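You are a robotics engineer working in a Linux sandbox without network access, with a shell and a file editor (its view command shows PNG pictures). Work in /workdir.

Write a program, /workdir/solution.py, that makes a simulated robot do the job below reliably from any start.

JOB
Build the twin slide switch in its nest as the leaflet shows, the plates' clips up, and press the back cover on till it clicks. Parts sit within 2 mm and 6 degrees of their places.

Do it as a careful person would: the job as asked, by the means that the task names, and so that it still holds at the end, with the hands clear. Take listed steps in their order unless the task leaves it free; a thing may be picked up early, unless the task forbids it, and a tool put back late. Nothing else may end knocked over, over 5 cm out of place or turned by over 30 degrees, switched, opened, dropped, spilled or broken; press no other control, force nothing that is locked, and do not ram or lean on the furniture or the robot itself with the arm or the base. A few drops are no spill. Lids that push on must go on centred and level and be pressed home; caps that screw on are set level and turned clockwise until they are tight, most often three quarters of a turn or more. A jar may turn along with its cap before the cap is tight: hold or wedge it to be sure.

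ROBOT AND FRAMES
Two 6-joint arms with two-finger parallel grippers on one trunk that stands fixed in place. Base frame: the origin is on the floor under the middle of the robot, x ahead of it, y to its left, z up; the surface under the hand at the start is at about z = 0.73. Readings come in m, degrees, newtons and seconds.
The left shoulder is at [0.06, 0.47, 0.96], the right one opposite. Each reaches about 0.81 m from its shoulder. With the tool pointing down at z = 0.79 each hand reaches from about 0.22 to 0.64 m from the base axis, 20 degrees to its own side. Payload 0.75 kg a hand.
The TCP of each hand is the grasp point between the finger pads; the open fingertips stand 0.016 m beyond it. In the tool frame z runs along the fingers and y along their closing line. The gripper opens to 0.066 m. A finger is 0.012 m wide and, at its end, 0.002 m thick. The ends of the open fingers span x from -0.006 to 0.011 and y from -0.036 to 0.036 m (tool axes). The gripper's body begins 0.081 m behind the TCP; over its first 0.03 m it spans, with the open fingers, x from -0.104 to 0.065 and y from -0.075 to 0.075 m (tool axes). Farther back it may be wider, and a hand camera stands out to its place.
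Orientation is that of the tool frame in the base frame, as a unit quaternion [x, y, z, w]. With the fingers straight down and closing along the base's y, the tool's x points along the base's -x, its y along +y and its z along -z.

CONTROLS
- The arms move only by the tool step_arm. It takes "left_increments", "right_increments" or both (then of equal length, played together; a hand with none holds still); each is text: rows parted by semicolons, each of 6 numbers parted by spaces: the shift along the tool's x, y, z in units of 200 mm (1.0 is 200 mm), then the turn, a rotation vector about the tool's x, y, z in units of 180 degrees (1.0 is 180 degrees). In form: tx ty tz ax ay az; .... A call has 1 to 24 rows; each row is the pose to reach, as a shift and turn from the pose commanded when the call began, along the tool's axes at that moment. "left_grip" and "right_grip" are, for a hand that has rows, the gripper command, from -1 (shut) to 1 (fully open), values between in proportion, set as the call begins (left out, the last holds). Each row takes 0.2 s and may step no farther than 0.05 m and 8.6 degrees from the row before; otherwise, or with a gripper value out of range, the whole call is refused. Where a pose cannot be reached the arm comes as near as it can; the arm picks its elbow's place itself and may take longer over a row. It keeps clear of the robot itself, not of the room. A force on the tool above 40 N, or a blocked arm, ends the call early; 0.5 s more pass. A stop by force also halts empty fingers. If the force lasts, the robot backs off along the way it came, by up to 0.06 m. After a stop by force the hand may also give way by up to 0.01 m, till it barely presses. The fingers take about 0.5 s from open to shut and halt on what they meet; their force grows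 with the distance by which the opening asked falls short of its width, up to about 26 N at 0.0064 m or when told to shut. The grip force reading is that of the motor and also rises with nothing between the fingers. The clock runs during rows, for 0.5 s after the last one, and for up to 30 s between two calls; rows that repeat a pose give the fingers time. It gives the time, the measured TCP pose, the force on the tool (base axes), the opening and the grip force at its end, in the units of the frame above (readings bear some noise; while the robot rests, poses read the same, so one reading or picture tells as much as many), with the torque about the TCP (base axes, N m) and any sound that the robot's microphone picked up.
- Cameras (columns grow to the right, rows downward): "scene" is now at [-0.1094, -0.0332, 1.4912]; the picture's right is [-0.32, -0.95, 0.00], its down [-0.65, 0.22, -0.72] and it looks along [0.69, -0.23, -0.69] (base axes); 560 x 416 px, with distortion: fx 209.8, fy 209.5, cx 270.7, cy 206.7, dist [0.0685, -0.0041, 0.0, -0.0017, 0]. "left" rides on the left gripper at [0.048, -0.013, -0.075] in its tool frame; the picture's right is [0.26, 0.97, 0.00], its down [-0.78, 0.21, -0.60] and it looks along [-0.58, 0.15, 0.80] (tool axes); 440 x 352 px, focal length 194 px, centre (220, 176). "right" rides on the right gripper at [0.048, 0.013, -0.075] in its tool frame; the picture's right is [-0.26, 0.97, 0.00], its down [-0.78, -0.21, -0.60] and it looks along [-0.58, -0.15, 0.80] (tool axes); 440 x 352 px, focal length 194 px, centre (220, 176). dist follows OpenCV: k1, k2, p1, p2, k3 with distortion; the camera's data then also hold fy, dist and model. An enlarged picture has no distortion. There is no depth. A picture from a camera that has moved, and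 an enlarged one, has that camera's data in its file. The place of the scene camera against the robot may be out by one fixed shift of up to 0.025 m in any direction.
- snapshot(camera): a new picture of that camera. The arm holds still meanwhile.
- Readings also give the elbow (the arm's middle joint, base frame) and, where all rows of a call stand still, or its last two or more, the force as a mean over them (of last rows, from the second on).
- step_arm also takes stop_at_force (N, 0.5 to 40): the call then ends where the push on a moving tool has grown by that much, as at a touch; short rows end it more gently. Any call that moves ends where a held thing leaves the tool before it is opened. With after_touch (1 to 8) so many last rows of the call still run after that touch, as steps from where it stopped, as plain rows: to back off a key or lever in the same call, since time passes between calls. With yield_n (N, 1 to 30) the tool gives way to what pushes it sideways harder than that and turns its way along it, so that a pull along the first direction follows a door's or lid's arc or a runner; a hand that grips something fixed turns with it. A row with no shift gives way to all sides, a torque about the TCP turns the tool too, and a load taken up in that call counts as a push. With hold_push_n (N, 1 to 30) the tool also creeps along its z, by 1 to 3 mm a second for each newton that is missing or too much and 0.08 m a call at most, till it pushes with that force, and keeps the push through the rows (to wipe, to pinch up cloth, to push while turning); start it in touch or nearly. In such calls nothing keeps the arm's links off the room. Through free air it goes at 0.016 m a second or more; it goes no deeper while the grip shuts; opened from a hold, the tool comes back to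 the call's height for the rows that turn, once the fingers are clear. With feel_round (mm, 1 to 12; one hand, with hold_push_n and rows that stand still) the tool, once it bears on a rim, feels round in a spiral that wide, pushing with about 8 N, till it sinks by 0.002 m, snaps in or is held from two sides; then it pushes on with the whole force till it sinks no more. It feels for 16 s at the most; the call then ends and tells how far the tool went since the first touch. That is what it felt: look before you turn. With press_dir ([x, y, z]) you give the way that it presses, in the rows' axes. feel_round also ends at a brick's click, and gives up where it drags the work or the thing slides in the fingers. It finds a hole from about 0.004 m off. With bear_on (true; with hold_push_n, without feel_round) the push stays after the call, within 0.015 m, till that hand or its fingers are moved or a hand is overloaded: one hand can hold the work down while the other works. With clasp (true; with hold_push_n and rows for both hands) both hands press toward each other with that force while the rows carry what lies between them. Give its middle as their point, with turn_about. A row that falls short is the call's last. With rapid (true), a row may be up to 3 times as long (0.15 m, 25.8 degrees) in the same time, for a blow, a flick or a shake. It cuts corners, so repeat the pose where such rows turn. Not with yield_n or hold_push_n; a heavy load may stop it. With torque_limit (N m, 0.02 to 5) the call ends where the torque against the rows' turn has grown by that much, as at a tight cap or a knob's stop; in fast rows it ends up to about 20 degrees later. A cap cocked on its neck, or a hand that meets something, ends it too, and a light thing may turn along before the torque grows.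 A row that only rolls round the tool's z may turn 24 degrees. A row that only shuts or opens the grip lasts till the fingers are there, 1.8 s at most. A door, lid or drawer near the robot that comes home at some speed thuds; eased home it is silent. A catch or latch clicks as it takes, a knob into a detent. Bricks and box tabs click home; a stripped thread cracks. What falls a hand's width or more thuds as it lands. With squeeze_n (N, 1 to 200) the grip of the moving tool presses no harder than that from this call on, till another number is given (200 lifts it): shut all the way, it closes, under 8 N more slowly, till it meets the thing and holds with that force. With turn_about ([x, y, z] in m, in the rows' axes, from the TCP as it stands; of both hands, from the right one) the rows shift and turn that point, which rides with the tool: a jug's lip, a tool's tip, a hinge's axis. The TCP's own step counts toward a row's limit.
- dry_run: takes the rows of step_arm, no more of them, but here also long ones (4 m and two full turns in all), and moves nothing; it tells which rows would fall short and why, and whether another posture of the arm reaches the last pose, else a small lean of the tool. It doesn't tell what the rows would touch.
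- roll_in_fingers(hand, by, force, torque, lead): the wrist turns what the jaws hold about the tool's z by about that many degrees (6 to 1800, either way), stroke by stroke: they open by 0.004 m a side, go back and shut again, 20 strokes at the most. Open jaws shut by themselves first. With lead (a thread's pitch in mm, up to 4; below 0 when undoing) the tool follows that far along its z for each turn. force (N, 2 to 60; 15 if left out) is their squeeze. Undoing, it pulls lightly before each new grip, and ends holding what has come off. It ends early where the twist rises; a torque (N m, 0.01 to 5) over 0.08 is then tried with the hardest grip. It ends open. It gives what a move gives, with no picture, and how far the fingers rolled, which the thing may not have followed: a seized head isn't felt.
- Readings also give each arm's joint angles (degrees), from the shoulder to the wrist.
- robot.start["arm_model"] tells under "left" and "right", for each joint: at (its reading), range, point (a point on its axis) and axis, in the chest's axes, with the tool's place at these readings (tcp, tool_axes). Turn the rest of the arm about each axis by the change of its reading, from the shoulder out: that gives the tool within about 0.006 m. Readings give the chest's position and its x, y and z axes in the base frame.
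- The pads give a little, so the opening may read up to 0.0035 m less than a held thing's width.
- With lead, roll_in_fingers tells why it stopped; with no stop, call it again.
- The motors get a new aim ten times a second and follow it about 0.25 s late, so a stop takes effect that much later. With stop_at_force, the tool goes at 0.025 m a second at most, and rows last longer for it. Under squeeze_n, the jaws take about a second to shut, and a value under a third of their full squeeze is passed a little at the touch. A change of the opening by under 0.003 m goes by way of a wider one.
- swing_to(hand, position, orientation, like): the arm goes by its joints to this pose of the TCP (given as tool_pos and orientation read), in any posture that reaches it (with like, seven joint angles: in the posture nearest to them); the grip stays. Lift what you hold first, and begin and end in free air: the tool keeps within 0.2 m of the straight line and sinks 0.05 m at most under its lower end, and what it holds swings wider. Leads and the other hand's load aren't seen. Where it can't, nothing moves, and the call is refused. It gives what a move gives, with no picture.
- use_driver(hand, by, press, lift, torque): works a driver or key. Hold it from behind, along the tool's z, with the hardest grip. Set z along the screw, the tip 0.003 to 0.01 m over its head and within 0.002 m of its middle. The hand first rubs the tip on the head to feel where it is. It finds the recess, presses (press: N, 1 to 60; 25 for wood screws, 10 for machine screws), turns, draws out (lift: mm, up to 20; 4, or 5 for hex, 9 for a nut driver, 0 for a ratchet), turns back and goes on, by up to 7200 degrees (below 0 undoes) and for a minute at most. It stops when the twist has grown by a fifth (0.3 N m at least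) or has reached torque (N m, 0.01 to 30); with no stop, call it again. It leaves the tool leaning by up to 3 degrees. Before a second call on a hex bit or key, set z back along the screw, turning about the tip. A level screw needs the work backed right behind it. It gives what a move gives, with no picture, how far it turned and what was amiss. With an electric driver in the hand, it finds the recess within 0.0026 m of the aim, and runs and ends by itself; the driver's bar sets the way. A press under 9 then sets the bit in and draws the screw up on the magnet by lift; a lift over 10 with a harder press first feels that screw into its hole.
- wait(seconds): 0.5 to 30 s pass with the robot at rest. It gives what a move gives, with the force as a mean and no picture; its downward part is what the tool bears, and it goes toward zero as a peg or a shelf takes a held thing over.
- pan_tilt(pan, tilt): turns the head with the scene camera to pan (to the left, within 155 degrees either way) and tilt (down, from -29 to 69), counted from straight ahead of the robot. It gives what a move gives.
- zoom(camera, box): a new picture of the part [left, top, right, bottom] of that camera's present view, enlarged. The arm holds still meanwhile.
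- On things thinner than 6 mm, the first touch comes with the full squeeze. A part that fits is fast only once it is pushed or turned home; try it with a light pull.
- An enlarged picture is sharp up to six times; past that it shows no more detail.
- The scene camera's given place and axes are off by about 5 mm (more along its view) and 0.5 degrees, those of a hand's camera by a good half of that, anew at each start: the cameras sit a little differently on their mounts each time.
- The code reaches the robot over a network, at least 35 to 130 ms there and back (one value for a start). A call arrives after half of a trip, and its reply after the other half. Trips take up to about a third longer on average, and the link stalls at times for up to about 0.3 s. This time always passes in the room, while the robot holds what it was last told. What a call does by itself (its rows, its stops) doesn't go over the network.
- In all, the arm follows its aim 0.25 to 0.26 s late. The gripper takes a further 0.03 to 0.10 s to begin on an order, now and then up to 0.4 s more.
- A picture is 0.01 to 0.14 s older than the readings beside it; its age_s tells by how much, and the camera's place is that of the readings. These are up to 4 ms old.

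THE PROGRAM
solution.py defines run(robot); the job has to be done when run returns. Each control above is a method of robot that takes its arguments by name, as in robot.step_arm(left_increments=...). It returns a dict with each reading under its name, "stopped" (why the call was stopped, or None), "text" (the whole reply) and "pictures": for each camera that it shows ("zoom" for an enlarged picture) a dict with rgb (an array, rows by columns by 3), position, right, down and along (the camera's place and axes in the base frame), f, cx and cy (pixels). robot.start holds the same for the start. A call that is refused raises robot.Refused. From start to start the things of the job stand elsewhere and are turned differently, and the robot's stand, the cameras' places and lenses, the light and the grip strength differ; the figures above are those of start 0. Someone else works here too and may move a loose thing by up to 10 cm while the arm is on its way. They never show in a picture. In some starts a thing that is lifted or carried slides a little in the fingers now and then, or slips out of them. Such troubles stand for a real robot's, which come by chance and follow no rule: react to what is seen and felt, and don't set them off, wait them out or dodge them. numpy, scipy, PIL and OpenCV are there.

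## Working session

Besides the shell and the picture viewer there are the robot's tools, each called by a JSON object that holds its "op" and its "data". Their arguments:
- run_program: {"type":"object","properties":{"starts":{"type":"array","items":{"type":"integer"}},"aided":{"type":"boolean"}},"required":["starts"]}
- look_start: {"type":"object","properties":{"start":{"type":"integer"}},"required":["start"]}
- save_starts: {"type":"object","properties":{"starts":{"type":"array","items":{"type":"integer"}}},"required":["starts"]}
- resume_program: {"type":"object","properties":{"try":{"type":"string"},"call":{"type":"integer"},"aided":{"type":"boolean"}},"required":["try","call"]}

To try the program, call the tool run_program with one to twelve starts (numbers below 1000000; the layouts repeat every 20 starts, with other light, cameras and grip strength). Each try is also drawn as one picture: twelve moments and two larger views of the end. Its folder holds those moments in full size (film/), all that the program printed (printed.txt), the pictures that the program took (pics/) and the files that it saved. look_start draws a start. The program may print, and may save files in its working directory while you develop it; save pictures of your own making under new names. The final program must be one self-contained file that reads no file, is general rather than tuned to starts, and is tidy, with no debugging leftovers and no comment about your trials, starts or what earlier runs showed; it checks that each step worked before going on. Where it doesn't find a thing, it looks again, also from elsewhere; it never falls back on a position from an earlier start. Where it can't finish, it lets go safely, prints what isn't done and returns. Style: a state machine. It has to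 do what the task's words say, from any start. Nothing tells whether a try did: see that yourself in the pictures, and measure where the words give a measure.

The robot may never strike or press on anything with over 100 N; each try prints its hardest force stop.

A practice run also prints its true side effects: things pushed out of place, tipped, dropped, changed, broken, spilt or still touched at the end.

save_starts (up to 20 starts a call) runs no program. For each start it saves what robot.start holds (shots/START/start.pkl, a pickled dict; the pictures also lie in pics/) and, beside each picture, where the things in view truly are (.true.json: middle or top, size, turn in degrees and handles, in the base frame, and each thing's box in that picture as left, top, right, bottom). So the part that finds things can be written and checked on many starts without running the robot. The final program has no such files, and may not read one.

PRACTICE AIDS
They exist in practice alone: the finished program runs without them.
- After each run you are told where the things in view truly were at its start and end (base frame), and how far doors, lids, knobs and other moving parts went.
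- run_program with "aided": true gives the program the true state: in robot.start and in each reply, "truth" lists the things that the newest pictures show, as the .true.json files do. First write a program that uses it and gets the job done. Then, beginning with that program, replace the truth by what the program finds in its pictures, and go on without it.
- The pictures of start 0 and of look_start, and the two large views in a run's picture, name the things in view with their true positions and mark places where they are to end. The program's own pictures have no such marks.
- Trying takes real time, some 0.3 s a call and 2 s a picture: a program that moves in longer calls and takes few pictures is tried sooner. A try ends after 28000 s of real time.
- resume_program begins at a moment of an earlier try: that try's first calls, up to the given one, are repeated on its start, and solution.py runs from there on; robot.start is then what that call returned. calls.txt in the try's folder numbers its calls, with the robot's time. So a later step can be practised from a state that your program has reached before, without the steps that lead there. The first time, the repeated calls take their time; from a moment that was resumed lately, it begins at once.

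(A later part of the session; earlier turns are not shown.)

```bash
cd /workdir && cat src/p5*
```

```text
# ---------------------------------------------------------------- kinds of things and their grasps

# Where to grip, in a part's frame (mm): the closing line, the width there, the point that the fingers
# aim at, the height that their tips may reach and how far past that point they may go, the range of leans
# (degrees, counted toward the camera's side), a cost, and whether the part can be seated when it is held like this.
Hold = namedtuple('Hold', 'closing width aim floor depth leans cost final', defaults=(0, False))


class Kind:
    """A kind of thing: its looks, a table of grasps, and the ways it lies as a rule or after a fall (degrees)."""

    def __init__(self, name, shape, colour, holds=(), tilts=((0, 0),), overturns=()):
        self.name, self.shape, self.colour = name, shape, colour
        poses = [self.grounded(turn(np.r_[tilt, 0] * DEG) @ shift(-shape.centre), 0) for tilt in (*tilts, *overturns)]
        self.rests, self.upsets = poses[:len(tilts)], poses[len(tilts):]
        self.askew = [self.grounded(turn(16 * DEG * axis) @ self.rests[0], 0) for axis in (X, -X, Y, -Y)]
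        grasps = []
        for hold in holds:
            for lean, flip in product(np.arange(hold.leans[0], hold.leans[1] + 1, 5) * DEG, (1, -1)):
                along = np.cross(flip * hold.closing, Z) * np.sin(lean) - Z * np.cos(lean)
                room = abs(hold.aim[2] - hold.floor) * MM - Fingers.HALF_WIDTH * abs(np.sin(lean))
                depth = min(room / abs(along[2]) if abs(along[2]) > 0.51 else np.inf, hold.depth * MM)
                pose = shift(np.array(hold.aim) * MM + depth * along)
                pose[:3, :3] = np.array([np.cross(flip * hold.closing, along), flip * hold.closing, along]).T
                grasps.append((pose @ shift(-Fingers.TIP), hold.width * MM, hold.cost, hold.final))
        if grasps:
            self.grasps, self.widths, self.costs, self.finals = map(np.array, zip(*grasps))

    def bottom(self, pose):
        return apply(pose, self.shape.corners)[..., 2].min()

    def grounded(self, pose, height):
        """The pose, raised or lowered till the lowest corner has this height."""
        return above(pose, height - self.bottom(pose))

    def lying(self, spot, rests, step=15):
        """Poses at a spot, for each way of lying and each heading."""
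        return [shift(spot) @ turn(heading * DEG * Z) @ rest for rest in rests
                for heading in range(0, 180 if rest[2, 2] > 0.99 and self.shape is not PLATE else 360, step)]

    def levelled(self, pose):
        """The pose, turned into the nearest way of lying if there is one within a few degrees."""
        ups = [(rest @ flip)[2, :3] for rest in self.rests + self.upsets for flip in (np.eye(4), HALF_TURN)]
        up = pose[:3, :3] @ max(ups, key=lambda u: u @ pose[2, :3])
        return turn(np.cross(up, Z), apply(pose, self.shape.centre)) @ pose if up[2] > np.cos(9 * DEG) else pose


class Thing:
    """A thing on the map. Its slack says how far off its pose may be (mm, degrees).
    Its mishaps are the poses of the tool in which it was missed or lost."""

    def __init__(self, kind, pose):
        self.kind, self.pose, self.mishaps = kind, pose, []
        self.slack = np.array([6, 6, 0.7, 0.4, 0.4, 3])

    @property
    def centre(self):
        return apply(self.pose, self.kind.shape.centre)

    @property
    def body(self):
        return self.kind.shape, self.pose


FRAME_HOLDS = (Hold(X, 54, (0, 0, 14), 7, 7, (-45, 45), final=True),
               *(Hold(Y, 58.6, (x, 0, 14), 7, 7, (-45, 45), 3) for x in (-19.5, 19.5)),
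               Hold(X, 58.6, (0, 0, 1.8), 12, 5, (125, 235), 3))
SLIDER_HOLDS = (Hold(Y, 16.8, (0, 0, 22), 15.5, 6, (-80, 80), final=True),
                Hold(Y, 16.8, (0, 0, 25), 17.5, 6, (-30, 30), 2, final=True),
                Hold(X, 42, (0, 0, 19), 13, 3, (-140, 140), 1))
PLATE_HOLDS = (Hold(Y, 16.9, (0, 0, 10.5), 0.3, 12, (-20, 35), final=True),
               Hold(Y, 16.9, (0, 0, 11.5), 0.3, 12, (-35, -25), 1, final=True),
               *(Hold(Y, 16.9, (0, 0, 2.4), 0.3, 2.1, leans, 3) for leans in ((-55, -40), (40, 55))),
               Hold(X, 37.2, (0, 0, 2.4), 0.3, 2.1, (-55, 55), 1),
               Hold(X, 37.2, (0, 0, 2.4), 4.5, 2.1, (125, 235), 1),
               Hold(Y, 16.9, (0, 0, -5.7), 4.5, 12, (160, 215), 1))
TERMINAL_HOLDS = (Hold(Y, 16.8, (0, 0, 5), 1, 4, (-45, 45), final=True),
                  Hold(X, 46.8, (0, 0, 4.2), 1, 3, (-100, 100), 1))
COVER_HOLDS = (Hold(X, 58.6, (0, 0, 17), 11, 6, (5, 45), final=True),
               Hold(X, 58.6, (0, 0, 17), 11, 6, (-45, 0)), Hold(Y, 63.4, (0, 0, 17), 11, 6, (-45, 45), 12),
               Hold(X, 58.6, (0, 0, 8), 14, 6, (125, 235), 1))
TRAVEL = 3.1 * MM  # of a slider, to either side
POCKET_PLAY = np.array([1, 0.75, 0]) * MM  # of the frame in the nest, to either side
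SLIDER_TILTS = ((0, 0), (0, 40), (75, 0), (90, 0), (180, 0))
THE_NEST = Kind('nest', NEST, 'pale')
THE_RACK = Kind('rack', RACK, 'brown')
THE_HOLDER = Kind('holder', HOLDER, 'brown')
THE_FRAME = Kind('frame', FRAME, 'dark', FRAME_HOLDS, overturns=((98, 0), (0, 98), (180, 0)))
RED_SLIDER = Kind('red slider', SLIDER, 'red', SLIDER_HOLDS, SLIDER_TILTS, ((0, 90),))
GREEN_SLIDER = Kind('green slider', SLIDER, 'green', SLIDER_HOLDS, SLIDER_TILTS, ((0, 90),))
A_PLATE = Kind('switch plate', PLATE, 'pale', PLATE_HOLDS, ((0, 0), (40, 0), (-40, 0)),
               ((90, 0), (0, 90), (0, -90), (180, 0)))
A_TERMINAL = Kind('terminal block', TERMINAL, 'brown', TERMINAL_HOLDS, ((0, 0), (90, 0)), ((129, 0), (0, 90)))
THE_COVER = Kind('back cover', COVER, 'pale', COVER_HOLDS, overturns=((90, 0), (0, 90), (180, 0)))

# The leaflet's steps, in mm: each part's seat across the nest and over its foot; the heights at which the part
# enters and is let go; how much higher than that it need not be lowered further, and is still sure to be in;
# how far it may lie off its seat along the channels; how far a fault must move its edges to be believed; and how
# often it may be rubbed round on a rim. The nest's y points away from the robot, and a plate's x toward its clip.
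Step = namedtuple('Step', 'kind across height entry release stop margin play notice rubs', defaults=(5,))
STEPS = (Step(THE_FRAME, 0, 15.8, 18.8, 15.8, 0.7, 1.8, 2, 0.65),
         Step(RED_SLIDER, 18, 5.6, 22.4, 15.5, -3, 1.8, 4, 1.2),
         Step(GREEN_SLIDER, -18, 5.6, 22.4, 15.5, -3, 1.8, 4, 1.2),
         Step(A_PLATE, 18, 27.6, 36.4, 27.6, 0.7, 4.5, 0.8, 0.15),
         Step(A_PLATE, -18, 27.6, 36.4, 27.6, 0.7, 4.5, 0.8, 0.15),
         Step(A_TERMINAL, 18, 33, 36.4, 33, 1.3, 1.8, 2, 0.65, 2),
         Step(A_TERMINAL, -18, 33, 36.4, 33, 1.3, 1.8, 2, 0.65, 2),
         Step(THE_COVER, 0, 21.4, 36.4, 22, 0.1, 4.5, np.inf, 0.65))


# ---------------------------------------------------------------- the map of the bench

class Bench:
    """What the cameras have found on the bench, and how high things stand everywhere."""
    CORNER, CELLS = np.array([0.12, -0.66]), (720, 1320)
    GRID = CORNER + np.dstack(np.mgrid[:CELLS[0]:2, :CELLS[1]:2]) * MM
    PATCHES = list(product((0.33, 0.55), (-0.36, -0.12, 0.12, 0.36), [BENCH]))
    FIXTURES = [THE_NEST, THE_RACK, THE_HOLDER]

    def __init__(self, robot):
        self.robot = robot
        self.fixtures, self.seated, self.loose = [], [], []
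        self.letdowns = []  # kinds and places that were mapped but proved of no use
        self.fallen = set()  # kinds of which a part may have been overturned
        self.standard = 0.56  # the quality that a sighting must have to get onto the map
        self.camera, self.close_ups = None, {}
        self.clutter = np.zeros(self.CELLS, np.float32)
        self.mat = np.ones(self.GRID.shape[:2], bool)

    @property
    def things(self):
        return self.fixtures + self.seated + self.loose

    def bodies(self, without=None):
        return [thing.body for thing in self.things if thing is not without]

    def lacks(self, kind, wanted):
        return sum(thing.kind is kind for thing in self.fixtures + self.loose) < (self.FIXTURES + wanted).count(kind)

    def complete(self, wanted):
        return not any(self.lacks(kind, wanted) for kind in self.FIXTURES + wanted)

    def ways(self, kind):
        """The groups of ways in which a thing of this kind may lie by now."""
        return [kind.rests, kind.upsets] if kind in self.fallen else [kind.rests]

    def close_up(self, spot):
        """The scene camera's enlarged picture of the patch of bench that the spot lies in."""
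        patch = min(self.PATCHES, key=lambda middle: norm(middle - spot))
        if patch not in self.close_ups:
            self.close_ups[patch] = zoom(self.robot, 'scene', self.camera, cube(patch, 30 * MM))
        return self.close_ups[patch]

    def from_above(self, picture, image, height):
        return sample(image, picture.pixels(np.dstack([self.GRID, np.full(self.GRID.shape[:2], BENCH + height)])))

    def blobs(self, kind, picture, fingers):
        """Spots where a picture shows the kind's colour, the likeliest first."""
        known = [thing.body for thing in self.things if thing not in self.fixtures or thing.kind.colour == kind.colour]
        unknown = np.pad(~picture.silhouette(known + fingers, 1)[1:-1, 1:-1], 1)
        colour = self.from_above(picture, picture.colour(kind.colour) * unknown, kind.shape.centre[2] + 4 * MM)
        familiar = np.maximum(picture.colour('mat'), picture.silhouette(self.bodies() + fingers, 1))
        ground = self.from_above(picture, familiar, 0)
        size = kind.shape.radius / (5 * MM)
        score = cv2.GaussianBlur(colour, (0, 0), size) - cv2.GaussianBlur(colour, (0, 0), size * 2)
        score *= ramp(cv2.GaussianBlur(ground, (0, 0), size * 3), 0.3, 0.3)
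        score *= np.all(np.abs(self.GRID - (0.45, 0)) < (0.26, 0.54), 2)
        peaks = (score == cv2.dilate(score, np.ones((int(size) * 4 + 1,) * 2, np.uint8))) & (score > 0.04)
        return self.GRID[peaks][np.argsort(-score[peaks])]

    def find(self, kind, overview, fingers):
        """Looks closely at the likeliest spots for one more thing of a kind. A hand's picture is close enough."""
        best, least = [], self.standard
        rivals = self.loose + [thing for thing in self.seated if thing.kind is kind]
        for x, y in self.blobs(kind, overview, fingers)[:8]:
            spot = np.array([x, y, self.ground(x, y)])
            picture = overview if fingers else self.close_up(spot)
            poses = kind.lying(spot, sum(self.ways(kind), []))
            found = search(picture, kind.shape, kind.colour, poses, 12 * MM + kind.shape.radius / 4,
                           (20, 20, 12, 2, 2, 10), self.bodies() + fingers)
            thing = Thing(kind, kind.levelled(found.pose))
            rises = self.levels(spot) - kind.bottom(thing.pose)
            poses = [picture.slide(thing.pose, thing.centre, rise) for rise in rises]
            odds = np.abs(rises) / 3 if fingers else -rises / 100
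            thing.pose = poses[np.argmin(odds + [self.misfit(kind.shape, pose) for pose in poses])]
            letdowns = sum(other is kind and norm(thing.centre - place) < 20 * MM for other, place in self.letdowns)
            score = found.quality * min(1, found.seen / 0.6) - 0.2 * letdowns
            dbg('    candidate', kind.name, np.round(thing.centre / MM), 'q %.2f seen %.2f' % found[1:3]) if fingers else None  #DBG
            if score > least and all(norm(thing.centre - other.centre) > 12 * MM for other in rivals):
                best, least = [thing], score
            if least > 0.78:
                break
        return best

    def stock(self, wanted, picture, fingers):
        """Adds what the picture shows of the fixtures and wanted parts that are not on the map."""
        for kind in self.FIXTURES:
            if self.lacks(kind, wanted) and (self.fixtures or kind is THE_NEST):
                self.fixtures += [Thing(kind, facing_away(thing.pose)) for thing in self.find(kind, picture, fingers)]
        for kind in sorted(wanted, key=lambda kind: -kind.shape.radius):
            if self.lacks(kind, wanted):
                self.loose += self.find(kind, picture, fingers)

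    def review(self, wanted, picture, fingers):
        """Maps what a hand's picture shows. That counts for more than what was seen before."""
        former, self.loose = self.loose, []
        self.stock(wanted, picture, [fingers])
        fresh = list(self.loose)
        for thing in sorted(former, key=lambda thing: picture.shows(picture.pixels(thing.centre))):
            if self.lacks(thing.kind, wanted) and all(norm(thing.centre - other.centre) > 15 * MM for other in fresh):
                self.loose.append(thing)
        dbg('  review', *['%s%s' % (t.kind.name[:3], np.round(t.centre / MM).astype(int)) for t in fresh], '| dropped', *['%s%s' % (t.kind.name[:3], np.round(t.centre / MM).astype(int)) for t in former if t not in self.loose])  #DBG

    def survey(self, wanted):
        """Maps the fixtures, the wanted parts and whatever else is in the way, by the scene camera.
        Things on the fixtures are hard to see from afar and stay on the map."""
        self.robot.pan_tilt(pan=0, tilt=50)
        self.camera, self.close_ups = Picture(self.robot.snapshot(camera='scene')['pictures']['scene']).pose, {}
        overview = zoom(self.robot, 'scene', self.camera, [(x, y, BENCH) for x in (0.35, 0.7) for y in (-0.5, 0.5)])
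        self.loose = [thing for thing in self.loose if self.support(thing.centre)]
        self.stock(wanted, overview, [])
        free = cv2.medianBlur(np.maximum(overview.colour('mat'), overview.silhouette(self.bodies(), 3)), 5)
        self.mat = self.from_above(overview, free, 0) > 0.4
        solid, clutter = np.maximum.accumulate(self.mat), np.zeros(self.mat.shape, np.float32)
        for height in np.array([2, 8, 16, 26, 40, 60, 90, 130, 200]) * MM:
            solid = solid & (self.from_above(overview, free, height) < 0.4)
            clutter[solid] = height
        self.clutter = cv2.resize(clutter, self.CELLS[::-1], interpolation=cv2.INTER_NEAREST)

    @property
    def nest(self):
        return self.fixtures[0]

    @property
    def strays(self):
        """The loose things that lie in the nest."""
        return [thing for thing in self.loose if self.support(thing.centre) is self.nest]

    def support(self, point, margin=0.0):
        """The fixture under a point, if any."""
        for thing in self.fixtures:
            if np.all(np.abs(apply(inverse(thing.pose), point))[:2] < thing.kind.shape.high.max(0)[:2] + margin):
                return thing

    def move(self, thing, pose):
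        """Corrects a thing's pose, along with those of the things on it."""
        riders = [other for other in self.seated + self.loose if self.support(other.centre) is thing]
        correction = pose @ inverse(thing.pose)
        for other in [thing] + riders:
            other.pose = correction @ other.pose

    def ground(self, x, y):
        """The height of the bench or of a fixture's top at a spot."""
        thing = self.support((x, y, BENCH))
        if thing is None:
            return BENCH
        shape, local = thing.kind.shape, apply(inverse(thing.pose), (x, y, BENCH))
        under = np.all((shape.low - 2 * MM < local)[:, :2] & (local < shape.high + 2 * MM)[:, :2], 1)
        return BENCH + shape.high[under, 2].max(initial=0)

    def levels(self, point):
        """The heights at which a thing may lie around a point."""
        fixture = self.support(point, 8 * MM)
        tops = [fixture.kind.shape.high[:, 2]] if fixture else []
        if fixture and fixture is self.nest:
            tops += [np.round(apply(thing.pose, thing.kind.shape.high)[:, 2] - BENCH, 3) for thing in self.seated]
        levels = np.unique(np.concatenate([[0], *tops]))
        return BENCH + levels[np.diff(levels, prepend=-1) > 2 * MM]

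    def misfit(self, shape, pose):
        """By how much more than a trifle a loose thing would float or cut into what it lies on."""
        points = apply(pose, shape.point)
        gaps = [points[:, 2] - BENCH]
        for thing in self.fixtures + self.seated:
            other, there = thing.body
            if norm(thing.centre - pose[:3, 3]) < 0.1:
                gaps.append(other.distance(apply(inverse(there), points)))
                gaps.append(shape.distance(apply(inverse(pose) @ there, other.point)))
        gap = np.concatenate(gaps).min()
        return max(gap - 2 * MM, -2 * (gap + MM), 0)

    def relief(self, without=None):
        """The heights of the known things over the bench, on a grid of millimetres."""
        heights = np.zeros(self.CELLS, np.float32)
        boxes = [corners for shape, pose in self.bodies(without) for corners in apply(pose, shape.corners)]
        for corners in sorted(boxes, key=lambda c: c[:, 2].max()):
            cells = np.round((corners[:, :2] - self.CORNER)[:, ::-1] / MM * 8).astype(np.int32)
            cv2.fillConvexPoly(heights, cv2.convexHull(cells), float(corners[:, 2].max() - BENCH), shift=3)
        return heights

    def free_spots(self, without):
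        """Bare spots on the mat within reach of both arms, of the left and of the right."""
        bare = self.mat & (self.relief(without)[::2, ::2] == 0)
        room = np.minimum(cv2.distanceTransform(bare.astype(np.uint8), cv2.DIST_L2, 5) * 2 * MM, 70 * MM)
        return [np.r_[self.GRID.reshape(-1, 2)[np.argmax(room - 0.2 * norm(self.GRID - wish))], BENCH]
                for wish in ((0.33, 0), (0.38, 0.2), (0.38, -0.2))]


# ---------------------------------------------------------------- planning

def hand_points():
    """Points on the shut hand in the tool frame: x, y, z, the finger's side, and the room they need."""
    rows = [(x, side * y, 16 - back, side, 0.05 * back) for side in (-1, 1) for back in (0, 4, 8, 13, 20, 30, 45, 65)
            for x in (-1.8 - 0.367 * back, 3, 8 + 0.198 * back) for y in (0.1 * back, 1.5 + 0.45 * back)]
    rows += [(x, y, -81, 0, 6) for x in (-25, 25) for y in (-75, -50, 50, 75)]
    rows += [(x, y, -81, 0, 6) for x in (-104, -80, -55, 45, 65) for y in (-28, 0, 28)]
    rows += [(x, y, z, 0, 6) for z in (-125, -200) for x, y in ((-104, 0), (65, 0), (0, -75), (0, 75))]
    return np.array(rows) * [MM, MM, MM, 1, MM]


def pointing(offset):
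    """Poses of the tool, with all headings, leans and rolls, that bring a point of its frame to the origin."""
    return np.array([turn(heading * DEG * Z) @ turn((180 + lean) * DEG * Y) @ turn(roll * DEG * Z) @ shift(-offset)
                     for heading in range(0, 360, 20) for lean in range(5, 50, 5) for roll in range(0, 360, 30)])


def widened(heights, size):
    return cv2.dilate(heights, cv2.getStructuringElement(cv2.MORPH_ELLIPSE, (size, size)))


class Space:
    """The room that a hand has among the things on the bench and before the robot's own deck."""
    HAND = hand_points()
    DECK_EDGE, DECK_HEIGHT = 0.21, 0.13

    def __init__(self, bench, without=None):
        relief = bench.relief(without)
        relief[:int((self.DECK_EDGE - bench.CORNER[0]) / MM)] = self.DECK_HEIGHT
        self.close, self.near, self.clutter = widened(relief, 3), widened(relief, 9), bench.clutter
        self.far = widened(np.maximum(relief, bench.clutter), 21)

    def depths(self, points, poses, maps):
        """How deep the points of the tool lie under each map, at each pose (mm)."""
        world = points @ np.swapaxes(poses[:, :3, :3], 1, 2) + poses[:, None, :3, 3]
        u, v = np.clip(np.round((world[..., :2] - Bench.CORNER) / MM).astype(int), 0, np.array(Bench.CELLS) - 1).T
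        return [(BENCH + heights[u, v].T - world[..., 2]) / MM for heights in maps]

    def cost(self, arm, poses, gaps):
        """What it costs the arm to come down onto each pose with the fingers that far apart."""
        cost = arm.strain(poses)
        able = np.isfinite(cost)
        points = self.HAND[:, :3] + np.broadcast_to(gaps, cost.shape)[able][:, None, None] / 2 * self.HAND[:, 3:4] * Y
        close, near, clutter = (np.maximum((depth + self.HAND[:, 4] / MM).max(1), 0)
                                for depth in self.depths(points, poses[able], (self.close, self.near, self.clutter)))
        crowding = 0.15 * np.minimum(near, 8) + 0.2 * np.minimum(clutter, 40)
        cost[able] += np.where(close < 4, 3 * close, np.inf) + crowding
        return cost

    def path(self, arm, target):
        """A way to a pose through free air: by the joints, lifted and drawn in as far as is needed."""
        start, goal = arm.q, arm.joints(target)[0]
        count = 3 + int(np.max(np.abs(goal - start) / DEG / (2.8, 3, 5, 6, 6, 6.5)))
        shares = np.minimum((np.arange(count) + 0.5) / (count - 1), 1)
        direct = np.array([arm.true(start + share * (goal - start)) for share in shares])
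        inward = (arm.shoulder - direct[:, :3, 3]) * [1, 1, 0]
        hump = np.minimum(2 * np.sin(np.pi * shares), 1)[:, None]
        points = np.r_[self.HAND[:, :3] + arm.gap / 2 * self.HAND[:, 3:4] * Y, cube(15 * MM * Z, 25 * MM)]
        options = []
        for lift, pull in product((0, 20, 45, 80), (10, 50, 100)):
            path = direct.copy()
            path[:, :3, 3] += hump * (lift * Z + pull * inward / norm(inward)[:, None]) * MM
            crowding = np.maximum(self.depths(points, path, [self.far])[0].max(1) + 15, 0).sum()
            options.append((crowding + 30 * np.isinf(arm.strain(path)).sum() + 0.1 * (lift + pull), path))
        return list(min(options, key=lambda option: option[0])[1])


Pick = namedtuple('Pick', 'cost arm pose grasp width opening final twist')
COST = attrgetter('cost')


class Route:
    """The cheapest ways to get a part to its seat, if need be by laying it down and gripping it anew."""
    REGRASP = 4.0
    # How far a grasp may be slanted, or twisted so that the jaws swivel the part (degrees), and at what cost.
    SKEWS = ((0, 0, 0), (-7, 0, 6), (7, 0, 6), (0, -15, 25), (0, 15, 25), (0, -30, 35), (0, 30, 35))

    def __init__(self, bench, arms, part, seats):
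        self.arms, self.part, self.kind, self.seats = arms, part, part.kind, np.reshape(seats, (-1, 4, 4))
        self.space = Space(bench, part)
        kind, spots = part.kind, bench.free_spots(part)
        poses = kind.lying(spots[0], sum(bench.ways(kind), [])[1:], 30)
        poses += [pose for spot in spots for pose in kind.lying(spot, kind.rests[:1], 30)]
        self.stops = np.array([pose @ flip for pose in poses for flip in (np.eye(4), HALF_TURN)])
        upright = self.stops[:, 2, 2] > 0.99
        self.toll = np.where(upright, self.REGRASP, 2 * self.REGRASP)
        tools = self.stops[:, None] @ kind.grasps
        at_stop = np.array([self.space.cost(arm, tools, kind.widths + 10 * MM) for arm in arms])
        at_seat = np.array([self.seat_costs(arm, kind.grasps, kind.widths, kind.finals).min(0, initial=np.inf)
                            for arm in arms])
        self.from_stop = np.where(upright, 100.0 if len(seats) else 0.0, 200.0)
        for _ in range(5):
            self.onward = np.minimum(at_seat, (at_stop + (self.toll + self.from_stop)[:, None]).min(1))
            self.from_stop = np.minimum(self.from_stop, (at_stop + kind.costs + self.onward[:, None]).min((0, 2)))

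    def seat_costs(self, arm, grasps, widths, allowed):
        return np.where(allowed, 1.5 * self.space.cost(arm, self.seats[:, None] @ grasps, widths + 4 * MM), np.inf)

    def best_pick(self, pose, present=None, liking=0, doubt=0):
        """The best grasp of the part where it lies, with some liking for the present arm and its pose."""
        kind, picks = self.kind, []
        level = np.abs((pose @ kind.grasps)[:, 2, 1]) < 0.26
        for (arm, onward), (slant, twist, toll) in product(zip(self.arms, self.onward), self.SKEWS):
            swivel = turn(twist * DEG * Z, apply(pose, kind.shape.centre))
            skew = turn(slant * DEG * X, Fingers.TIP) @ shift(-0.06 * abs(slant) * MM * Z)
            poses = swivel @ pose @ kind.grasps @ skew
            change = np.minimum([angle(T, arm.pose) / (20 * DEG) for T in poses], 1.5) if arm is present else 2
            allowed = level & (kind.widths < (20 * MM if twist else Arm.OPEN))
            shunned = sum(12 * ramp(np.abs(poses[:, :3, 1] @ bad[:3, 1]) * (poses[:, :3, 2] @ bad[:3, 2]), 0.95, 0.1)
                          for bad in self.part.mishaps[1:])
            extra = np.where(allowed, kind.costs + onward + toll + liking * change + doubt + shunned, np.inf)
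            shut = self.space.cost(arm, poses, kind.widths + 4 * MM)
            for room in (12, 6):
                openings = np.minimum(kind.widths + (room + abs(twist) / 2) * MM, Arm.OPEN)
                costs = np.maximum(self.space.cost(arm, poses, openings), shut) + extra + 0.15 * (12 - room)
                k = costs.argmin()
                picks.append(Pick(costs[k], arm, poses[k], kind.grasps[k], kind.widths[k], openings[k],
                                  kind.finals[k], twist))
        return min(picks, key=COST)

    def destination(self, arm, grasp, width, may_seat):
        """Where a part that is held like this should go, if need be back to where it lay:
        its pose there, and whether that is its seat."""
        at_seat = self.seat_costs(arm, grasp[None], width, may_seat)[:, 0]
        at_stop = self.space.cost(arm, self.stops @ grasp, width + 10 * MM) + self.toll + self.from_stop
        best = np.r_[at_seat, at_stop, 1000].argmin()
        return np.r_[self.seats, self.stops, [self.part.pose]][best], best < len(at_seat)
```

```bash
cd /workdir && cat src/p1* src/p2* src/p4*
```

```text
"""Builds the twin slide switch in its nest: frame, sliders, plates, terminal blocks, cover.

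The scene camera maps the bench. The hand cameras measure every part, its place in the fingers
and its seat by fitting edge models. A state machine (class Job) picks, seats and checks the parts.
"""
from collections import namedtuple
from contextlib import suppress
from itertools import product
from operator import attrgetter

import cv2
import numpy as np
from numpy.linalg import inv as inverse
from scipy.spatial.transform import Rotation

MM = 1e-3
DEG = np.pi / 180
BENCH = 0.73
X, Y, Z = np.eye(3)
UNITS = np.repeat([MM, DEG], 3)


# ---------------------------------------------------------------- poses (4 x 4 matrices)

def shift(x, y=None, z=None):
    T = np.eye(4)
    T[:3, 3] = x if y is None else (x, y, z)
    return T


def above(pose, height):
    return shift(height * Z) @ pose


def turn(vector, about=(0, 0, 0)):
    """The rotation by a rotation vector about a point."""
    T = np.eye(4)
    T[:3, :3] = cv2.Rodrigues(np.asarray(vector, float))[0]
    T[:3, 3] = about - T[:3, :3] @ about
    return T


def apply(T, points):
    return np.asarray(points, float) @ T[:3, :3].T + T[:3, 3]


def rotvec(T):
    return Rotation.from_matrix(T[:3, :3]).as_rotvec()


def norm(v):
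    return np.linalg.norm(v, axis=-1)


def angle(A, B):
    return np.arccos(np.clip((np.sum(A[:3, :3] * B[:3, :3]) - 1) / 2, -1, 1))


def difference(A, B):
    """The shift and the rotation vector that lead from B to A."""
    return np.r_[A[:3, 3] - B[:3, 3], rotvec(A @ inverse(B))]


def blend(A, B, share):
    """The pose that lies the given share of the way from A to B."""
    T = A @ turn(share * rotvec(inverse(A) @ B))
    T[:3, 3] += share * (B[:3, 3] - A[:3, 3])
    return T


def ramp(value, middle, width):
    return np.clip((value - middle) / width + 0.5, 0, 1)


HALF_TURN = turn(np.pi * Z)


def lies_flat(pose):
    return np.abs(pose[2, :3]).max() > 0.99


def facing_away(pose):
    """Of the two poses of a symmetric thing, the one whose y points away from the robot."""
    return max((pose, pose @ HALF_TURN), key=lambda T: T[0, 1])


# ---------------------------------------------------------------- shapes of the things

class Shape:
    """A union of boxes (x0, x1, y0, y1, z0, z1, edge radius; mm) with points along its edges.
    Its face is the part of it that shows; polished sides only mirror the mat."""

    def __init__(self, boxes, spacing=1.5, face=None):
        boxes, self.face = np.array(boxes, float) * MM, face or self
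        self.low, self.high = boxes[:, 0:6:2], boxes[:, 1:6:2]
        self.centre = (self.low.min(0) + self.high.max(0)) / 2
        self.radius = norm(self.high.max(0) - self.centre)
        self.corners = np.array([list(product(*zip(a, b))) for a, b in zip(self.low, self.high)])
        rows = []
        for low, high, radius in zip(self.low, self.high, boxes[:, 6]):
            for k, i, j in product(range(3), (-1, 1), (-1, 1)):
                along, u, v = np.roll(np.eye(3), -k, 0) * [[1], [i], [j]]
                count = int((high - low)[k] / (spacing * MM))
                for t in (np.arange(count) + 0.5) / max(count, 1) if count > 1 else ():
                    point = (low + high) / 2 + (high - low) / 2 * (u + v + along * (2 * t - 1))
                    rows.append(np.r_[point, along, u, v, radius])
        rows = np.array(rows)
        point, u, v = rows[:, 0:3], rows[:, 6:9], rows[:, 9:12]
        across, beside_u, beside_v = (self.distance(point + 0.06 * MM * d) < 0 for d in (u + v, u - v, v - u))
        convex = ~(across | beside_u | beside_v)
        keep = convex | (across.astype(int) + beside_u + beside_v == 2)
        outward = np.where((across & beside_u)[:, None], -u, u) + np.where((across & beside_v)[:, None], -v, v)
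        self.point, self.along, self.u, self.v = point[keep], rows[keep, 3:6], u[keep], v[keep]
        self.outward, self.convex, self.rounding = outward[keep], convex[keep], (rows[:, 12] * convex)[keep]

    def distance(self, points):
        """How far points lie outside the shape; negative inside."""
        gap = np.maximum(self.low - points[:, None], points[:, None] - self.high)
        return (norm(np.maximum(gap, 0)) + np.minimum(gap.max(2), 0)).min(1)

    def hides(self, points, eye, grow=0.0):
        """Which of the points the shape hides from an eye."""
        ray = (eye - points + 1e-12)[:, None]
        a, b = (self.low - grow - points[:, None]) / ray, (self.high + grow - points[:, None]) / ray
        enter, leave = np.minimum(a, b).max(2), np.maximum(a, b).min(2)
        return ((leave > np.maximum(enter, 0)) & (enter < 1)).any(1)

    def edges(self, eye, every=1):
        """Points of the edges that an eye sees, their directions (the outside lies to the same hand of all)
        and how well they tend to show."""
        k = np.arange(0, len(self.point), every)
        k = k[~self.hides(self.point[k] + 0.05 * MM * self.outward[k], eye)]
        u, v, rounding = self.u[k], self.v[k], self.rounding[k]
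        a, b = (np.sum((eye - self.point[k]) * side, 1) for side in (u, v))
        outline = (a * b < 0) & self.convex[k]
        normal = np.where(outline[:, None], u * np.abs(b)[:, None] + v * np.abs(a)[:, None], u + v)
        points = self.point[k] + rounding[:, None] * (normal / norm(normal)[:, None] - u - v)
        sense = np.sign(np.sum(np.cross(self.along[k], eye - points) * self.outward[k], 1) + 1e-12)
        return points, self.along[k] * sense[:, None], np.where(outline, 1.0, np.where(rounding > 0, 0.15, 0.5))


class Fingers(Shape):
    """The two wedge fingers in the tool frame, at a given opening."""
    TIP = np.array([3.1, 0, 16]) * MM
    HALF_WIDTH = 4.9 * MM

    def __init__(self, gap, length=40 * MM):
        def section(side, back):
            x0, x1 = -1.8 * MM - 0.367 * back, 8 * MM + 0.198 * back
            y0, y1 = side * (gap / 2 + 0.10 * back), side * (gap / 2 + 1.5 * MM + 0.45 * back)
            return np.array([(x, y, self.TIP[2] - back) for x, y in ((x0, y0), (x1, y0), (x1, y1), (x0, y1))])

        self.centre, self.face, self.planes, rows = self.TIP, self, [], []
        self.corners = np.array([np.r_[section(side, 0), section(side, 70 * MM)] for side in (-1, 1)])
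        for side in (-1, 1):
            tip, root = section(side, 0), section(side, length)
            normals = side * np.cross(root - tip, np.roll(tip, -1, 0) - tip)
            normals = np.r_[normals / norm(normals)[:, None], [Z]]
            self.planes.append((normals, np.sum(normals * tip[[0, 1, 2, 3, 0]], 1)))
            for k in range(4):
                for end, other, count in ((root[k], normals[k - 1], 24), (tip[(k + 1) % 4], Z, 2 if k % 2 else 8)):
                    way = end - tip[k]
                    rows += [np.r_[tip[k] + way * (n + 0.5) / count, way / norm(way), normals[k], other]
                             for n in range(count)]
        self.point, self.along, self.u, self.v = np.split(np.array(rows), 4, axis=1)
        self.outward, self.rounding = self.u + self.v, np.full(len(rows), 1e-6)
        self.convex = self.rounding > 0

    def hides(self, points, eye, grow=0.0):
        hidden = np.zeros(len(points), bool)
        for normals, offsets in self.planes:
            slope = (eye - points) @ normals.T + 1e-12
            t = (offsets + grow - points @ normals.T) / slope
            hidden |= np.where(slope > 0, t, 1).min(1) > np.where(slope < 0, t, 0).max(1)
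        return hidden


class Marked(Shape):
    """A shape on whose top some rectangles (x0, x1, half width, z; mm) show."""

    def __init__(self, boxes, rectangles):
        super().__init__(boxes, 1.0)
        rows = []
        for x0, x1, y, z in rectangles:
            corners = np.array([(x0, -y, z), (x1, -y, z), (x1, y, z), (x0, y, z)])
            for corner, side in zip(corners, np.roll(corners, -1, 0) - corners):
                along = side / norm(side)
                rows += [np.r_[(corner + t * along) * MM, along] for t in np.arange(1, norm(side) - 0.5)]
        self.marks = np.array(rows)

    def edges(self, eye, every=1):
        points, along, weight = super().edges(eye, every)
        marks = self.marks[::every] if eye[2] > 0.3 * norm(eye) else self.marks[:0]
        return np.r_[points, marks[:, :3]], np.r_[along, marks[:, 3:]], np.r_[weight, np.full(len(marks), 0.7)]


def slab(x, y, z0, z1, radius=0.0, at=(0, 0)):
    return [(at[0] - x, at[0] + x, at[1] - y, at[1] + y, z0, z1, radius)]


def holed(x, y, z0, z1, hole_x, hole_y, hole_at):
    """A slab with rectangular holes in a row along y."""
    limits = [-y] + [c + side * hole_y for c in hole_at for side in (-1, 1)] + [y]
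    return ([(-x, -hole_x, -y, y, z0, z1, 0), (hole_x, x, -y, y, z0, z1, 0)]
            + [(-hole_x, hole_x, a, b, z0, z1, 0) for a, b in zip(limits[::2], limits[1::2])])


def frame_boxes():
    boxes = holed(29.3, 31.7, 0, 3.65, 9, 5.35, (-18.05, 18.05))
    for side in (-1, 1):
        boxes += slab(1.4, 29.3, 3.65, 20.6, 0.8, (25.6 * side, 0))
        for y in (-28.1, -7.95, 7.95, 28.1):
            boxes += slab(5.95, 1.2, 3.65, 20.6, 0.8, (18.25 * side, y))
    return boxes


NEST_TOP = Shape(holed(50.05, 42.2, 18.7, 18.8, 30.3, 32.45, (0,)), 2.0)
NEST = Shape(slab(50.05, 42.2, 0, 3.3) + holed(50.05, 42.2, 3.3, 15.8, 15.3, 26.15, (0,))
             + holed(50.05, 42.2, 15.8, 18.8, 30.3, 32.45, (0,)), 2.0, NEST_TOP)
RACK = Shape(slab(32, 54.3, 0, 6) + slab(16.9, 4.3, 6, 14, 0, (0, -24)) + slab(16.9, 4.3, 6, 14, 0, (0, 24)), 2.0)
HOLDER = Shape(holed(32.4, 55.8, 0, 16.85, 6, 6, (-24, 24)), 2.0)
FRAME = Shape(frame_boxes(), 2.0)
SLIDER = Shape(slab(4.9, 4.7, 0, 14, 0.6) + slab(21, 8.4, 14, 21.3, 0.5)
               + slab(1, 8.4, 21.3, 24.3, 0.8, (-20, 0)) + slab(1, 8.4, 21.3, 24.3, 0.8, (20, 0)))
PLATE = Marked(slab(18.6, 8.45, 0, 4.8, 0.8), [(-1.7, 17.4, 7, 4.8), (-1.05, 13.6, 4.7, 3.8)])
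TERMINAL = Shape(slab(23.4, 8.4, 0, 8.4, 0.2) + sum((slab(2.35, 0.65, 8.4, 18, 0.2, (x, 0)) for x in (-12, 0, 12)), []))
COVER = Shape(holed(29.3, 31.7, 22.5, 25, 16.6, 2.8, (-18.1, 18.1)) + holed(29.3, 31.7, 0, 22.5, 27.3, 29.6, (0,)), 2.0)


# ---------------------------------------------------------------- the arms

class Trouble(Exception):
    """A step didn't work."""


class Arm:
    """One arm with its soft joints and its hand camera.

    The true joint angles differ from their readings, and the arm's base from its place on the map.
    A Kalman filter learns these biases from every sight of a known thing. Public poses are true poses.
    """
    LIMITS = np.array([[-168, -98, 2, -168, 15, -168], [168, 68.5, 170, 168, 120, 168]]) * DEG
    STIFFNESS = np.array([170, 170, 250, 60, 60, 30])
    MOST_LAG = np.array([0.2, 0.25, 0.5, 0.4, 0.6, 0.5]) * DEG
    REACH = 0.597
    OPEN = 66 * MM
    RUN_UP = 21 * MM

    def __init__(self, robot, side):
        self.robot, self.side = robot, side
        model = robot.start['arm_model'][side]
        shoulder, elbow, wrist = np.array(model['point'])[[1, 3, 5]]
        self.shoulder = shoulder + robot.start['chest position']
        self.upper, self.lower, self.hand = norm(np.array([elbow - shoulder, wrist - elbow, model['tcp'] - wrist]))
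        ahead = (wrist - shoulder) * [1, 1, 0]
        self.bend = np.arctan2((elbow - shoulder) @ ahead / norm(ahead), (elbow - shoulder)[2]) - model['at'][1] * DEG
        self.signs = np.array([-1, 1, 1, -1, 1, -1]) if side == 'left' else np.ones(6)
        self.bias = np.zeros(9)
        self.doubt = np.diag(np.r_[np.array([0.7, 0.6, 0.8, 2, 1.2, 2]) * DEG, np.array([15, 15, 1]) * MM] ** 2)
        self.extra_lag = np.zeros((2, 6))
        self.command = self.aim = self.travel = None
        self.heard_click = False
        self.note(robot.start)
        self.mount = inverse(self.read) @ Picture(robot.start['pictures'][side]).pose
        self.camera = self.mount

    # kinematics

    def forward(self, q):
        """The read pose of the tool at these joint angles, and its Jacobian."""
        links = (shift(self.shoulder), np.eye(4), shift(self.upper * turn(self.bend * Y)[:3, 2]),
                 shift(self.lower * Z), np.eye(4), np.eye(4))
        pose, axes, pivots = np.eye(4), [], []
        for link, axis, value in zip(links, (Z, Y, Y, Z, Y, Z), q):
            pose = pose @ link @ turn(value * axis)
            axes.append(pose[:3, :3] @ axis)
            pivots.append(pose[:3, 3])
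        pose = pose @ shift(self.hand * Z)
        return pose, np.c_[np.cross(axes, pose[:3, 3] - pivots), axes].T

    def joints(self, poses):
        """The joint angles for any number of true poses, and the wrist's distance from the shoulder."""
        axes = poses[..., :3, :3]
        wrist = poses[..., :3, 3] - self.bias[6:] - self.hand * axes[..., 2] - self.shoulder
        reach = norm(wrist)
        cosine = (np.minimum(reach, self.REACH + 5 * MM) ** 2 - self.upper ** 2 - self.lower ** 2)
        elbow = np.arccos(np.clip(cosine / (2 * self.upper * self.lower), -1, 1))
        yaw = np.arctan2(wrist[..., 1], wrist[..., 0])
        raised = np.arccos(wrist[..., 2] / reach) - np.arctan2(self.lower * np.sin(elbow),
                                                               self.upper + self.lower * np.cos(elbow))
        ahead = np.stack([np.cos(yaw), np.sin(yaw), 0 * yaw], -1)
        sin, cos = np.sin(raised + elbow)[..., None], np.cos(raised + elbow)[..., None]
        M = np.stack([ahead * cos - Z * sin, np.cross(Z, ahead), ahead * sin + Z * cos], -2) @ axes
        q = np.stack([yaw, raised - self.bend, elbow + self.bend, np.arctan2(M[..., 1, 2], M[..., 0, 2]),
                      np.arccos(np.clip(M[..., 2, 2], -1, 1)), np.arctan2(M[..., 2, 1], -M[..., 2, 0])], -1)
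        return q - self.bias[:6], reach

    def strain(self, poses):
        """How awkward poses are for this arm; infinite where it can't take them."""
        q, reach = self.joints(poses)
        within = np.all((q > self.LIMITS[0]) & (q < self.LIMITS[1]), -1) & (reach < self.REACH) & (reach > 0.27)
        eye = (poses @ self.mount[:, 3])[..., :3] - poses[..., :3, 3]
        lean = np.arccos(np.clip(-poses[..., 2, 2], -1, 1))
        awkward = np.stack([(reach - 0.56) / 0.03, (q[..., 1] / DEG - 62) / 6, (np.abs(q[..., 5]) / DEG - 150) / 20,
                            lean / (35 * DEG), (0.85 - eye[..., 2] / norm(eye)) / 0.3])
        return np.where(within, np.sum(np.maximum(awkward, 0) ** 2, 0), np.inf)

    def true(self, q):
        return shift(self.bias[6:]) @ self.forward(q + self.bias[:6])[0]

    @property
    def pose(self):
        return self.true(self.q)

    def sway(self, point):
        """How the biases move a point that is seen from the hand, and how they turn the view."""
        rates = self.forward(self.q + self.bias[:6])[1]
        rates[:3] += np.cross(rates[3:].T, point - self.pose[:3, 3]).T
        return np.c_[rates, np.eye(6, 3)]

    def spread(self, point):
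        """How far a thing at that point may seem shifted (mm) and turned (degrees) to the hand's camera."""
        rates = self.sway(point)
        return np.sqrt(np.diag(rates @ self.doubt @ rates.T)) / UNITS

    def learn(self, seen, known, doubt):
        """Corrects the biases by a thing that was seen in one pose and is known to have another.
        Tells whether the two agree well enough to be believed."""
        rates, miss = self.sway(seen[:3, 3]), difference(known, seen)
        weight = inverse(rates @ self.doubt @ rates.T + doubt)
        dbg('  learn', self.side, miss / UNITS, 'chi %.0f' % (miss @ weight @ miss), 'sd', np.sqrt(np.diag(doubt)) / UNITS)  #DBG
        if miss @ weight @ miss > 40:
            self.doubt *= 2
            return False
        gain = self.doubt @ rates.T @ weight
        self.bias += gain @ miss
        self.doubt += np.diag(np.r_[[0.05 * DEG] * 6, [0.2 * MM] * 3] ** 2) - gain @ rates @ self.doubt
        dbg('    bias', self.bias[:6] / DEG, self.bias[6:] / MM)  #DBG
        return True

    # readings and pictures

    def note(self, reply):
        self.heard_click |= any(sound in str(reply.get('heard')) for sound in ('snap', 'click'))
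        dbg('  HEARD', reply['heard']) if reply.get('heard') else None  #DBG
        self.gap = reply[f'{self.side}_finger_gap']
        self.read = shift(reply[f'{self.side}_tool_pos'])
        self.read[:3, :3] = Rotation.from_quat(reply[f'{self.side}_orientation']).as_matrix()
        q = np.delete(reply[f'{self.side}_joint angles'], 2) * DEG * self.signs
        pose, jacobian = self.forward(q)
        self.q = q + least_change(jacobian, difference(self.read, pose), 0.03 * MM, 0.04 * DEG, np.full(6, 0.04 * DEG))

    def look(self, points):
        self.note(self.robot.wait(seconds=0.5))
        picture = zoom(self.robot, self.side, self.pose @ self.mount, points)
        picture.pose = self.pose @ self.camera
        return picture

    def fingers(self):
        return Fingers(self.gap), self.pose

    def calibrate(self):
        """Finds out where the camera sits on its mount, from a picture of the fingers."""
        fingers = Fingers(self.gap)
        picture = self.look(apply(self.pose, fingers.point[fingers.point[:, 2] > -12 * MM] * [1.3, 1.15, 1.5]))
        starts = [self.pose @ shift(3 * MM * step) for step in np.r_[[0 * X], np.eye(3), -np.eye(3)]]
        spread = (4, 4, 4, 0.25, 0.25, 0.25)
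        found = max((fit(picture, fingers, 'dark', pose, spread, (), 4, self.pose) for pose in starts), key=QUALITY)
        if found.quality > 0.4:
            self.camera = inverse(found.pose) @ picture.pose
        return found.quality > 0.4

    # moves

    def lag(self, q, way):
        """How far the command must lie beyond the joints to move them each way (-1, 1) or to hold them (0)."""
        lever = self.forward(q)[1][2]
        upper, lower = np.sin(q[1] + self.bend), np.sin(q[1] + q[2])
        sag = np.array([0, -0.68 - 1.14 * upper, 0.31 - 0.76 * lower, 1.75 * lever[3], 1.55 * lever[4], 0])
        friction = np.array([0.15, 0.75 + 0.6 * upper, 0.35, 0.15, 0.25, 0.13])
        return (sag + way * friction) * DEG + ((1 - way) * self.extra_lag[0] + (1 + way) * self.extra_lag[1]) / 2

    def swing(self, q):
        pose = self.forward(q)[0]
        reply = self.robot.swing_to(hand=self.side, position=pose[:3, 3].tolist(),
                                    orientation=Rotation.from_matrix(pose[:3, :3]).as_quat().tolist(),
                                    like=np.insert(q * self.signs / DEG, 2, 0).tolist())
        self.command = pose
        self.check(reply)

    def check(self, reply):
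        self.note(reply)
        if reply['stopped']:
            dbg('  STOPPED', reply['stopped'])  #DBG
            raise Trouble(f'the {self.side} arm was held up')

    def relax(self):
        """Commands the joints to stay where they are, so that they neither creep nor press."""
        self.swing(self.q + self.lag(self.q, 0))

    def play(self, commands, **options):
        """Sends commanded poses as rows of step_arm."""
        rows = []
        for before, after in zip([self.command] + commands, commands):
            count = 1 + int(max(norm(after[:3, 3] - before[:3, 3]) / 0.045, angle(after, before) / (8.3 * DEG)))
            rows += [blend(before, after, (k + 1) / count) for k in range(count)]
        for first in range(0, len(rows), 24):
            steps = [inverse(self.command) @ row for row in rows[first:first + 24]]
            text = '; '.join(' '.join(f'{v:.7f}' for v in np.r_[T[:3, 3] / 0.2, rotvec(T) / np.pi]) for T in steps)
            reply = self.robot.step_arm(**{f'{self.side}_increments': text}, **options)
            self.command = self.command @ steps[-1]
            self.check(reply)

    def glide(self, path, **options):
        """Follows true poses with the joints' friction taken up, and comes to rest at the last."""
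        joints = self.joints(np.array(path))[0]
        ways = np.clip(np.diff(np.r_[[self.q], joints], axis=0) / (0.03 * DEG), -1, 1)
        stops = [(self.q, ways[0]), *zip(joints, ways), *[(joints[-1], ways[-1])] * 2, (joints[-1], 0)]
        self.play([self.forward(q + self.lag(q, way))[0] for q, way in stops], **options)

    def line(self, target, step=8 * MM, **options):
        start = self.pose
        count = 1 + int(max(norm(target[:3, 3] - start[:3, 3]) / step, angle(target, start) / (4 * DEG)))
        self.glide([blend(start, target, (k + 1) / count) for k in range(count)], **options)

    def rise(self, height, **options):
        self.line(shift(height * Z) @ self.pose, **options)

    def lower_to(self, target, learn=0.0):
        """Comes straight down onto a nearby pose, as exactly as the arm can.

        A joint only keeps a steady lag behind its command while it turns, so all six are kept turning,
        the quick wrist joints as little as that allows. In free air, a share of the miss can be learnt.
        """
        self.aim = self.joints(target)[0]
        rates = self.forward(self.aim)[1]
        travels = DEG * np.array([(yaw, 0, elbow, 0, 0, 0)
                                  for yaw in (-0.4, -0.25, 0.25, 0.4) for elbow in np.arange(-4, -1.1, 0.2)])
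        travels[:, [1, 3, 4]] = np.linalg.solve(rates[:3, [1, 3, 4]], (-self.RUN_UP * Z - travels @ rates[:3].T).T).T
        wrist = np.abs(travels[:, 3:5]) / DEG
        costs = norm(wrist) + 4 * np.maximum(0.7 - wrist, 0).sum(1) - 0.1 * travels[:, 2] / DEG
        travel = self.travel = travels[costs.argmin()]
        roll = rates[5] @ travel / -rates[5, 5]
        travel[5] = np.copysign(max(abs(roll), 0.6 * DEG), roll)
        way = np.sign(travel)
        self.swing(self.aim - travel + self.lag(self.aim, -way))
        self.swing(self.aim + self.lag(self.aim, way))
        if learn:
            dbg('  swing end', difference(self.pose, target) / UNITS)  #DBG
            self.note(self.robot.wait(seconds=0.5))
            if self.pose[2, 3] < target[2, 3] + 3 * MM:
                self.extra_lag += learn * np.array([way < 0, way > 0]) * (self.aim - self.q)
                self.extra_lag = np.clip(self.extra_lag, -self.MOST_LAG, self.MOST_LAG)
        dbg('  lower_to miss', difference(self.pose, target) / UNITS, 'q', np.round(self.q / DEG), 'travel', travel / DEG)  #DBG

    def touch_down(self, depth):
        """Carries the last descent on in small steps, till the tool has sunk by that depth or is held up."""
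        floor = self.pose[2, 3] - depth
        while self.pose[2, 3] > floor:
            before = self.read[2, 3]
            self.aim = self.aim + self.travel * 3 * MM / self.RUN_UP
            self.swing(self.aim + self.lag(self.aim, np.sign(self.travel)))
            dbg('  sink miss', difference(self.read, self.forward(self.aim)[0]) / UNITS)  #DBG
            if self.read[2, 3] > max(before - 1.2 * MM, self.forward(self.aim)[0][2, 3] + 6.5 * MM):
                break

    def bearing(self, q, force):
        """The joint command with which a tool that is held up at q pushes straight down with about that force."""
        torques = self.forward(q)[1][2] * -force
        return q + self.lag(q, np.clip(2 * torques, -1, 1)) + torques / self.STIFFNESS

    def press(self, q, force):
        self.play([self.forward(self.bearing(q, force))[0]] * 3)

    def rub(self, middle, moves, force):
        """Bears down lightly while the wrist leads the tool through moves (x, y, twist) about a pose."""
        q = self.joints(middle)[0]
        turns = np.linalg.solve(self.forward(q)[1][[0, 1, 5], 3:], np.transpose(moves)).T
        self.play([self.forward(self.bearing(q, force) + np.r_[0, 0, 0, wrist])[0] for wrist in turns])
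        self.aim = self.q

    def circle(self, middle, radius):
        """Rubs once round a pose, so that a part on a rim slips in."""
        phase = np.arange(11) * np.pi / 4 + radius / MM * 4
        self.rub(middle, np.c_[radius * np.cos(phase), radius * np.sin(phase), 0.8 * DEG * np.sin(1.7 * phase)], 1.5)

    def sweep(self, middle, way, lead, width, force):
        """Rubs to and fro along a line in ever shorter strokes. In spite of friction, they end at the lead."""
        rows = np.arange(1, 23 if width < 5 * MM else 47)
        strokes = np.minimum(1.2 * (1 - rows / rows[-1]), 1) * width * np.sin(rows * np.pi / 4)
        self.rub(middle, np.outer(lead + np.r_[strokes, 0, 0], way * (1, 1, 0)), force)

    def nudge(self, middle, way, miss, width, force):
        """Works the tool along a line by short sweeps, till the miss (a function) is made up."""
        lead = 0.0
        for attempt in range(8):
            dbg('  CENTRE off %.1f' % (miss() / MM))  #DBG
            if abs(miss()) < (0.3 + 0.04 * attempt) * MM:
                break
            lead -= 0.5 * np.clip(miss(), -1.5 * MM, 1.5 * MM)
            self.sweep(middle, way, lead, width, force)

    def jaws(self, gap):
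        """Opens or shuts the fingers where the tool stands."""
        self.play([self.command], **self.grip(gap))

    def grip(self, gap):
        return {f'{self.side}_grip': float(np.clip(2 * gap / self.OPEN - 1, -1, 1))}


def least_change(jacobian, miss, shift_slack, turn_slack, freedom):
    """The joint change that makes up a miss of the tool, by weighted least squares."""
    rates, slack = jacobian * freedom, np.repeat([shift_slack, turn_slack], 3)
    return freedom * (rates.T @ np.linalg.solve(rates @ rates.T + np.diag(slack ** 2), miss))
```

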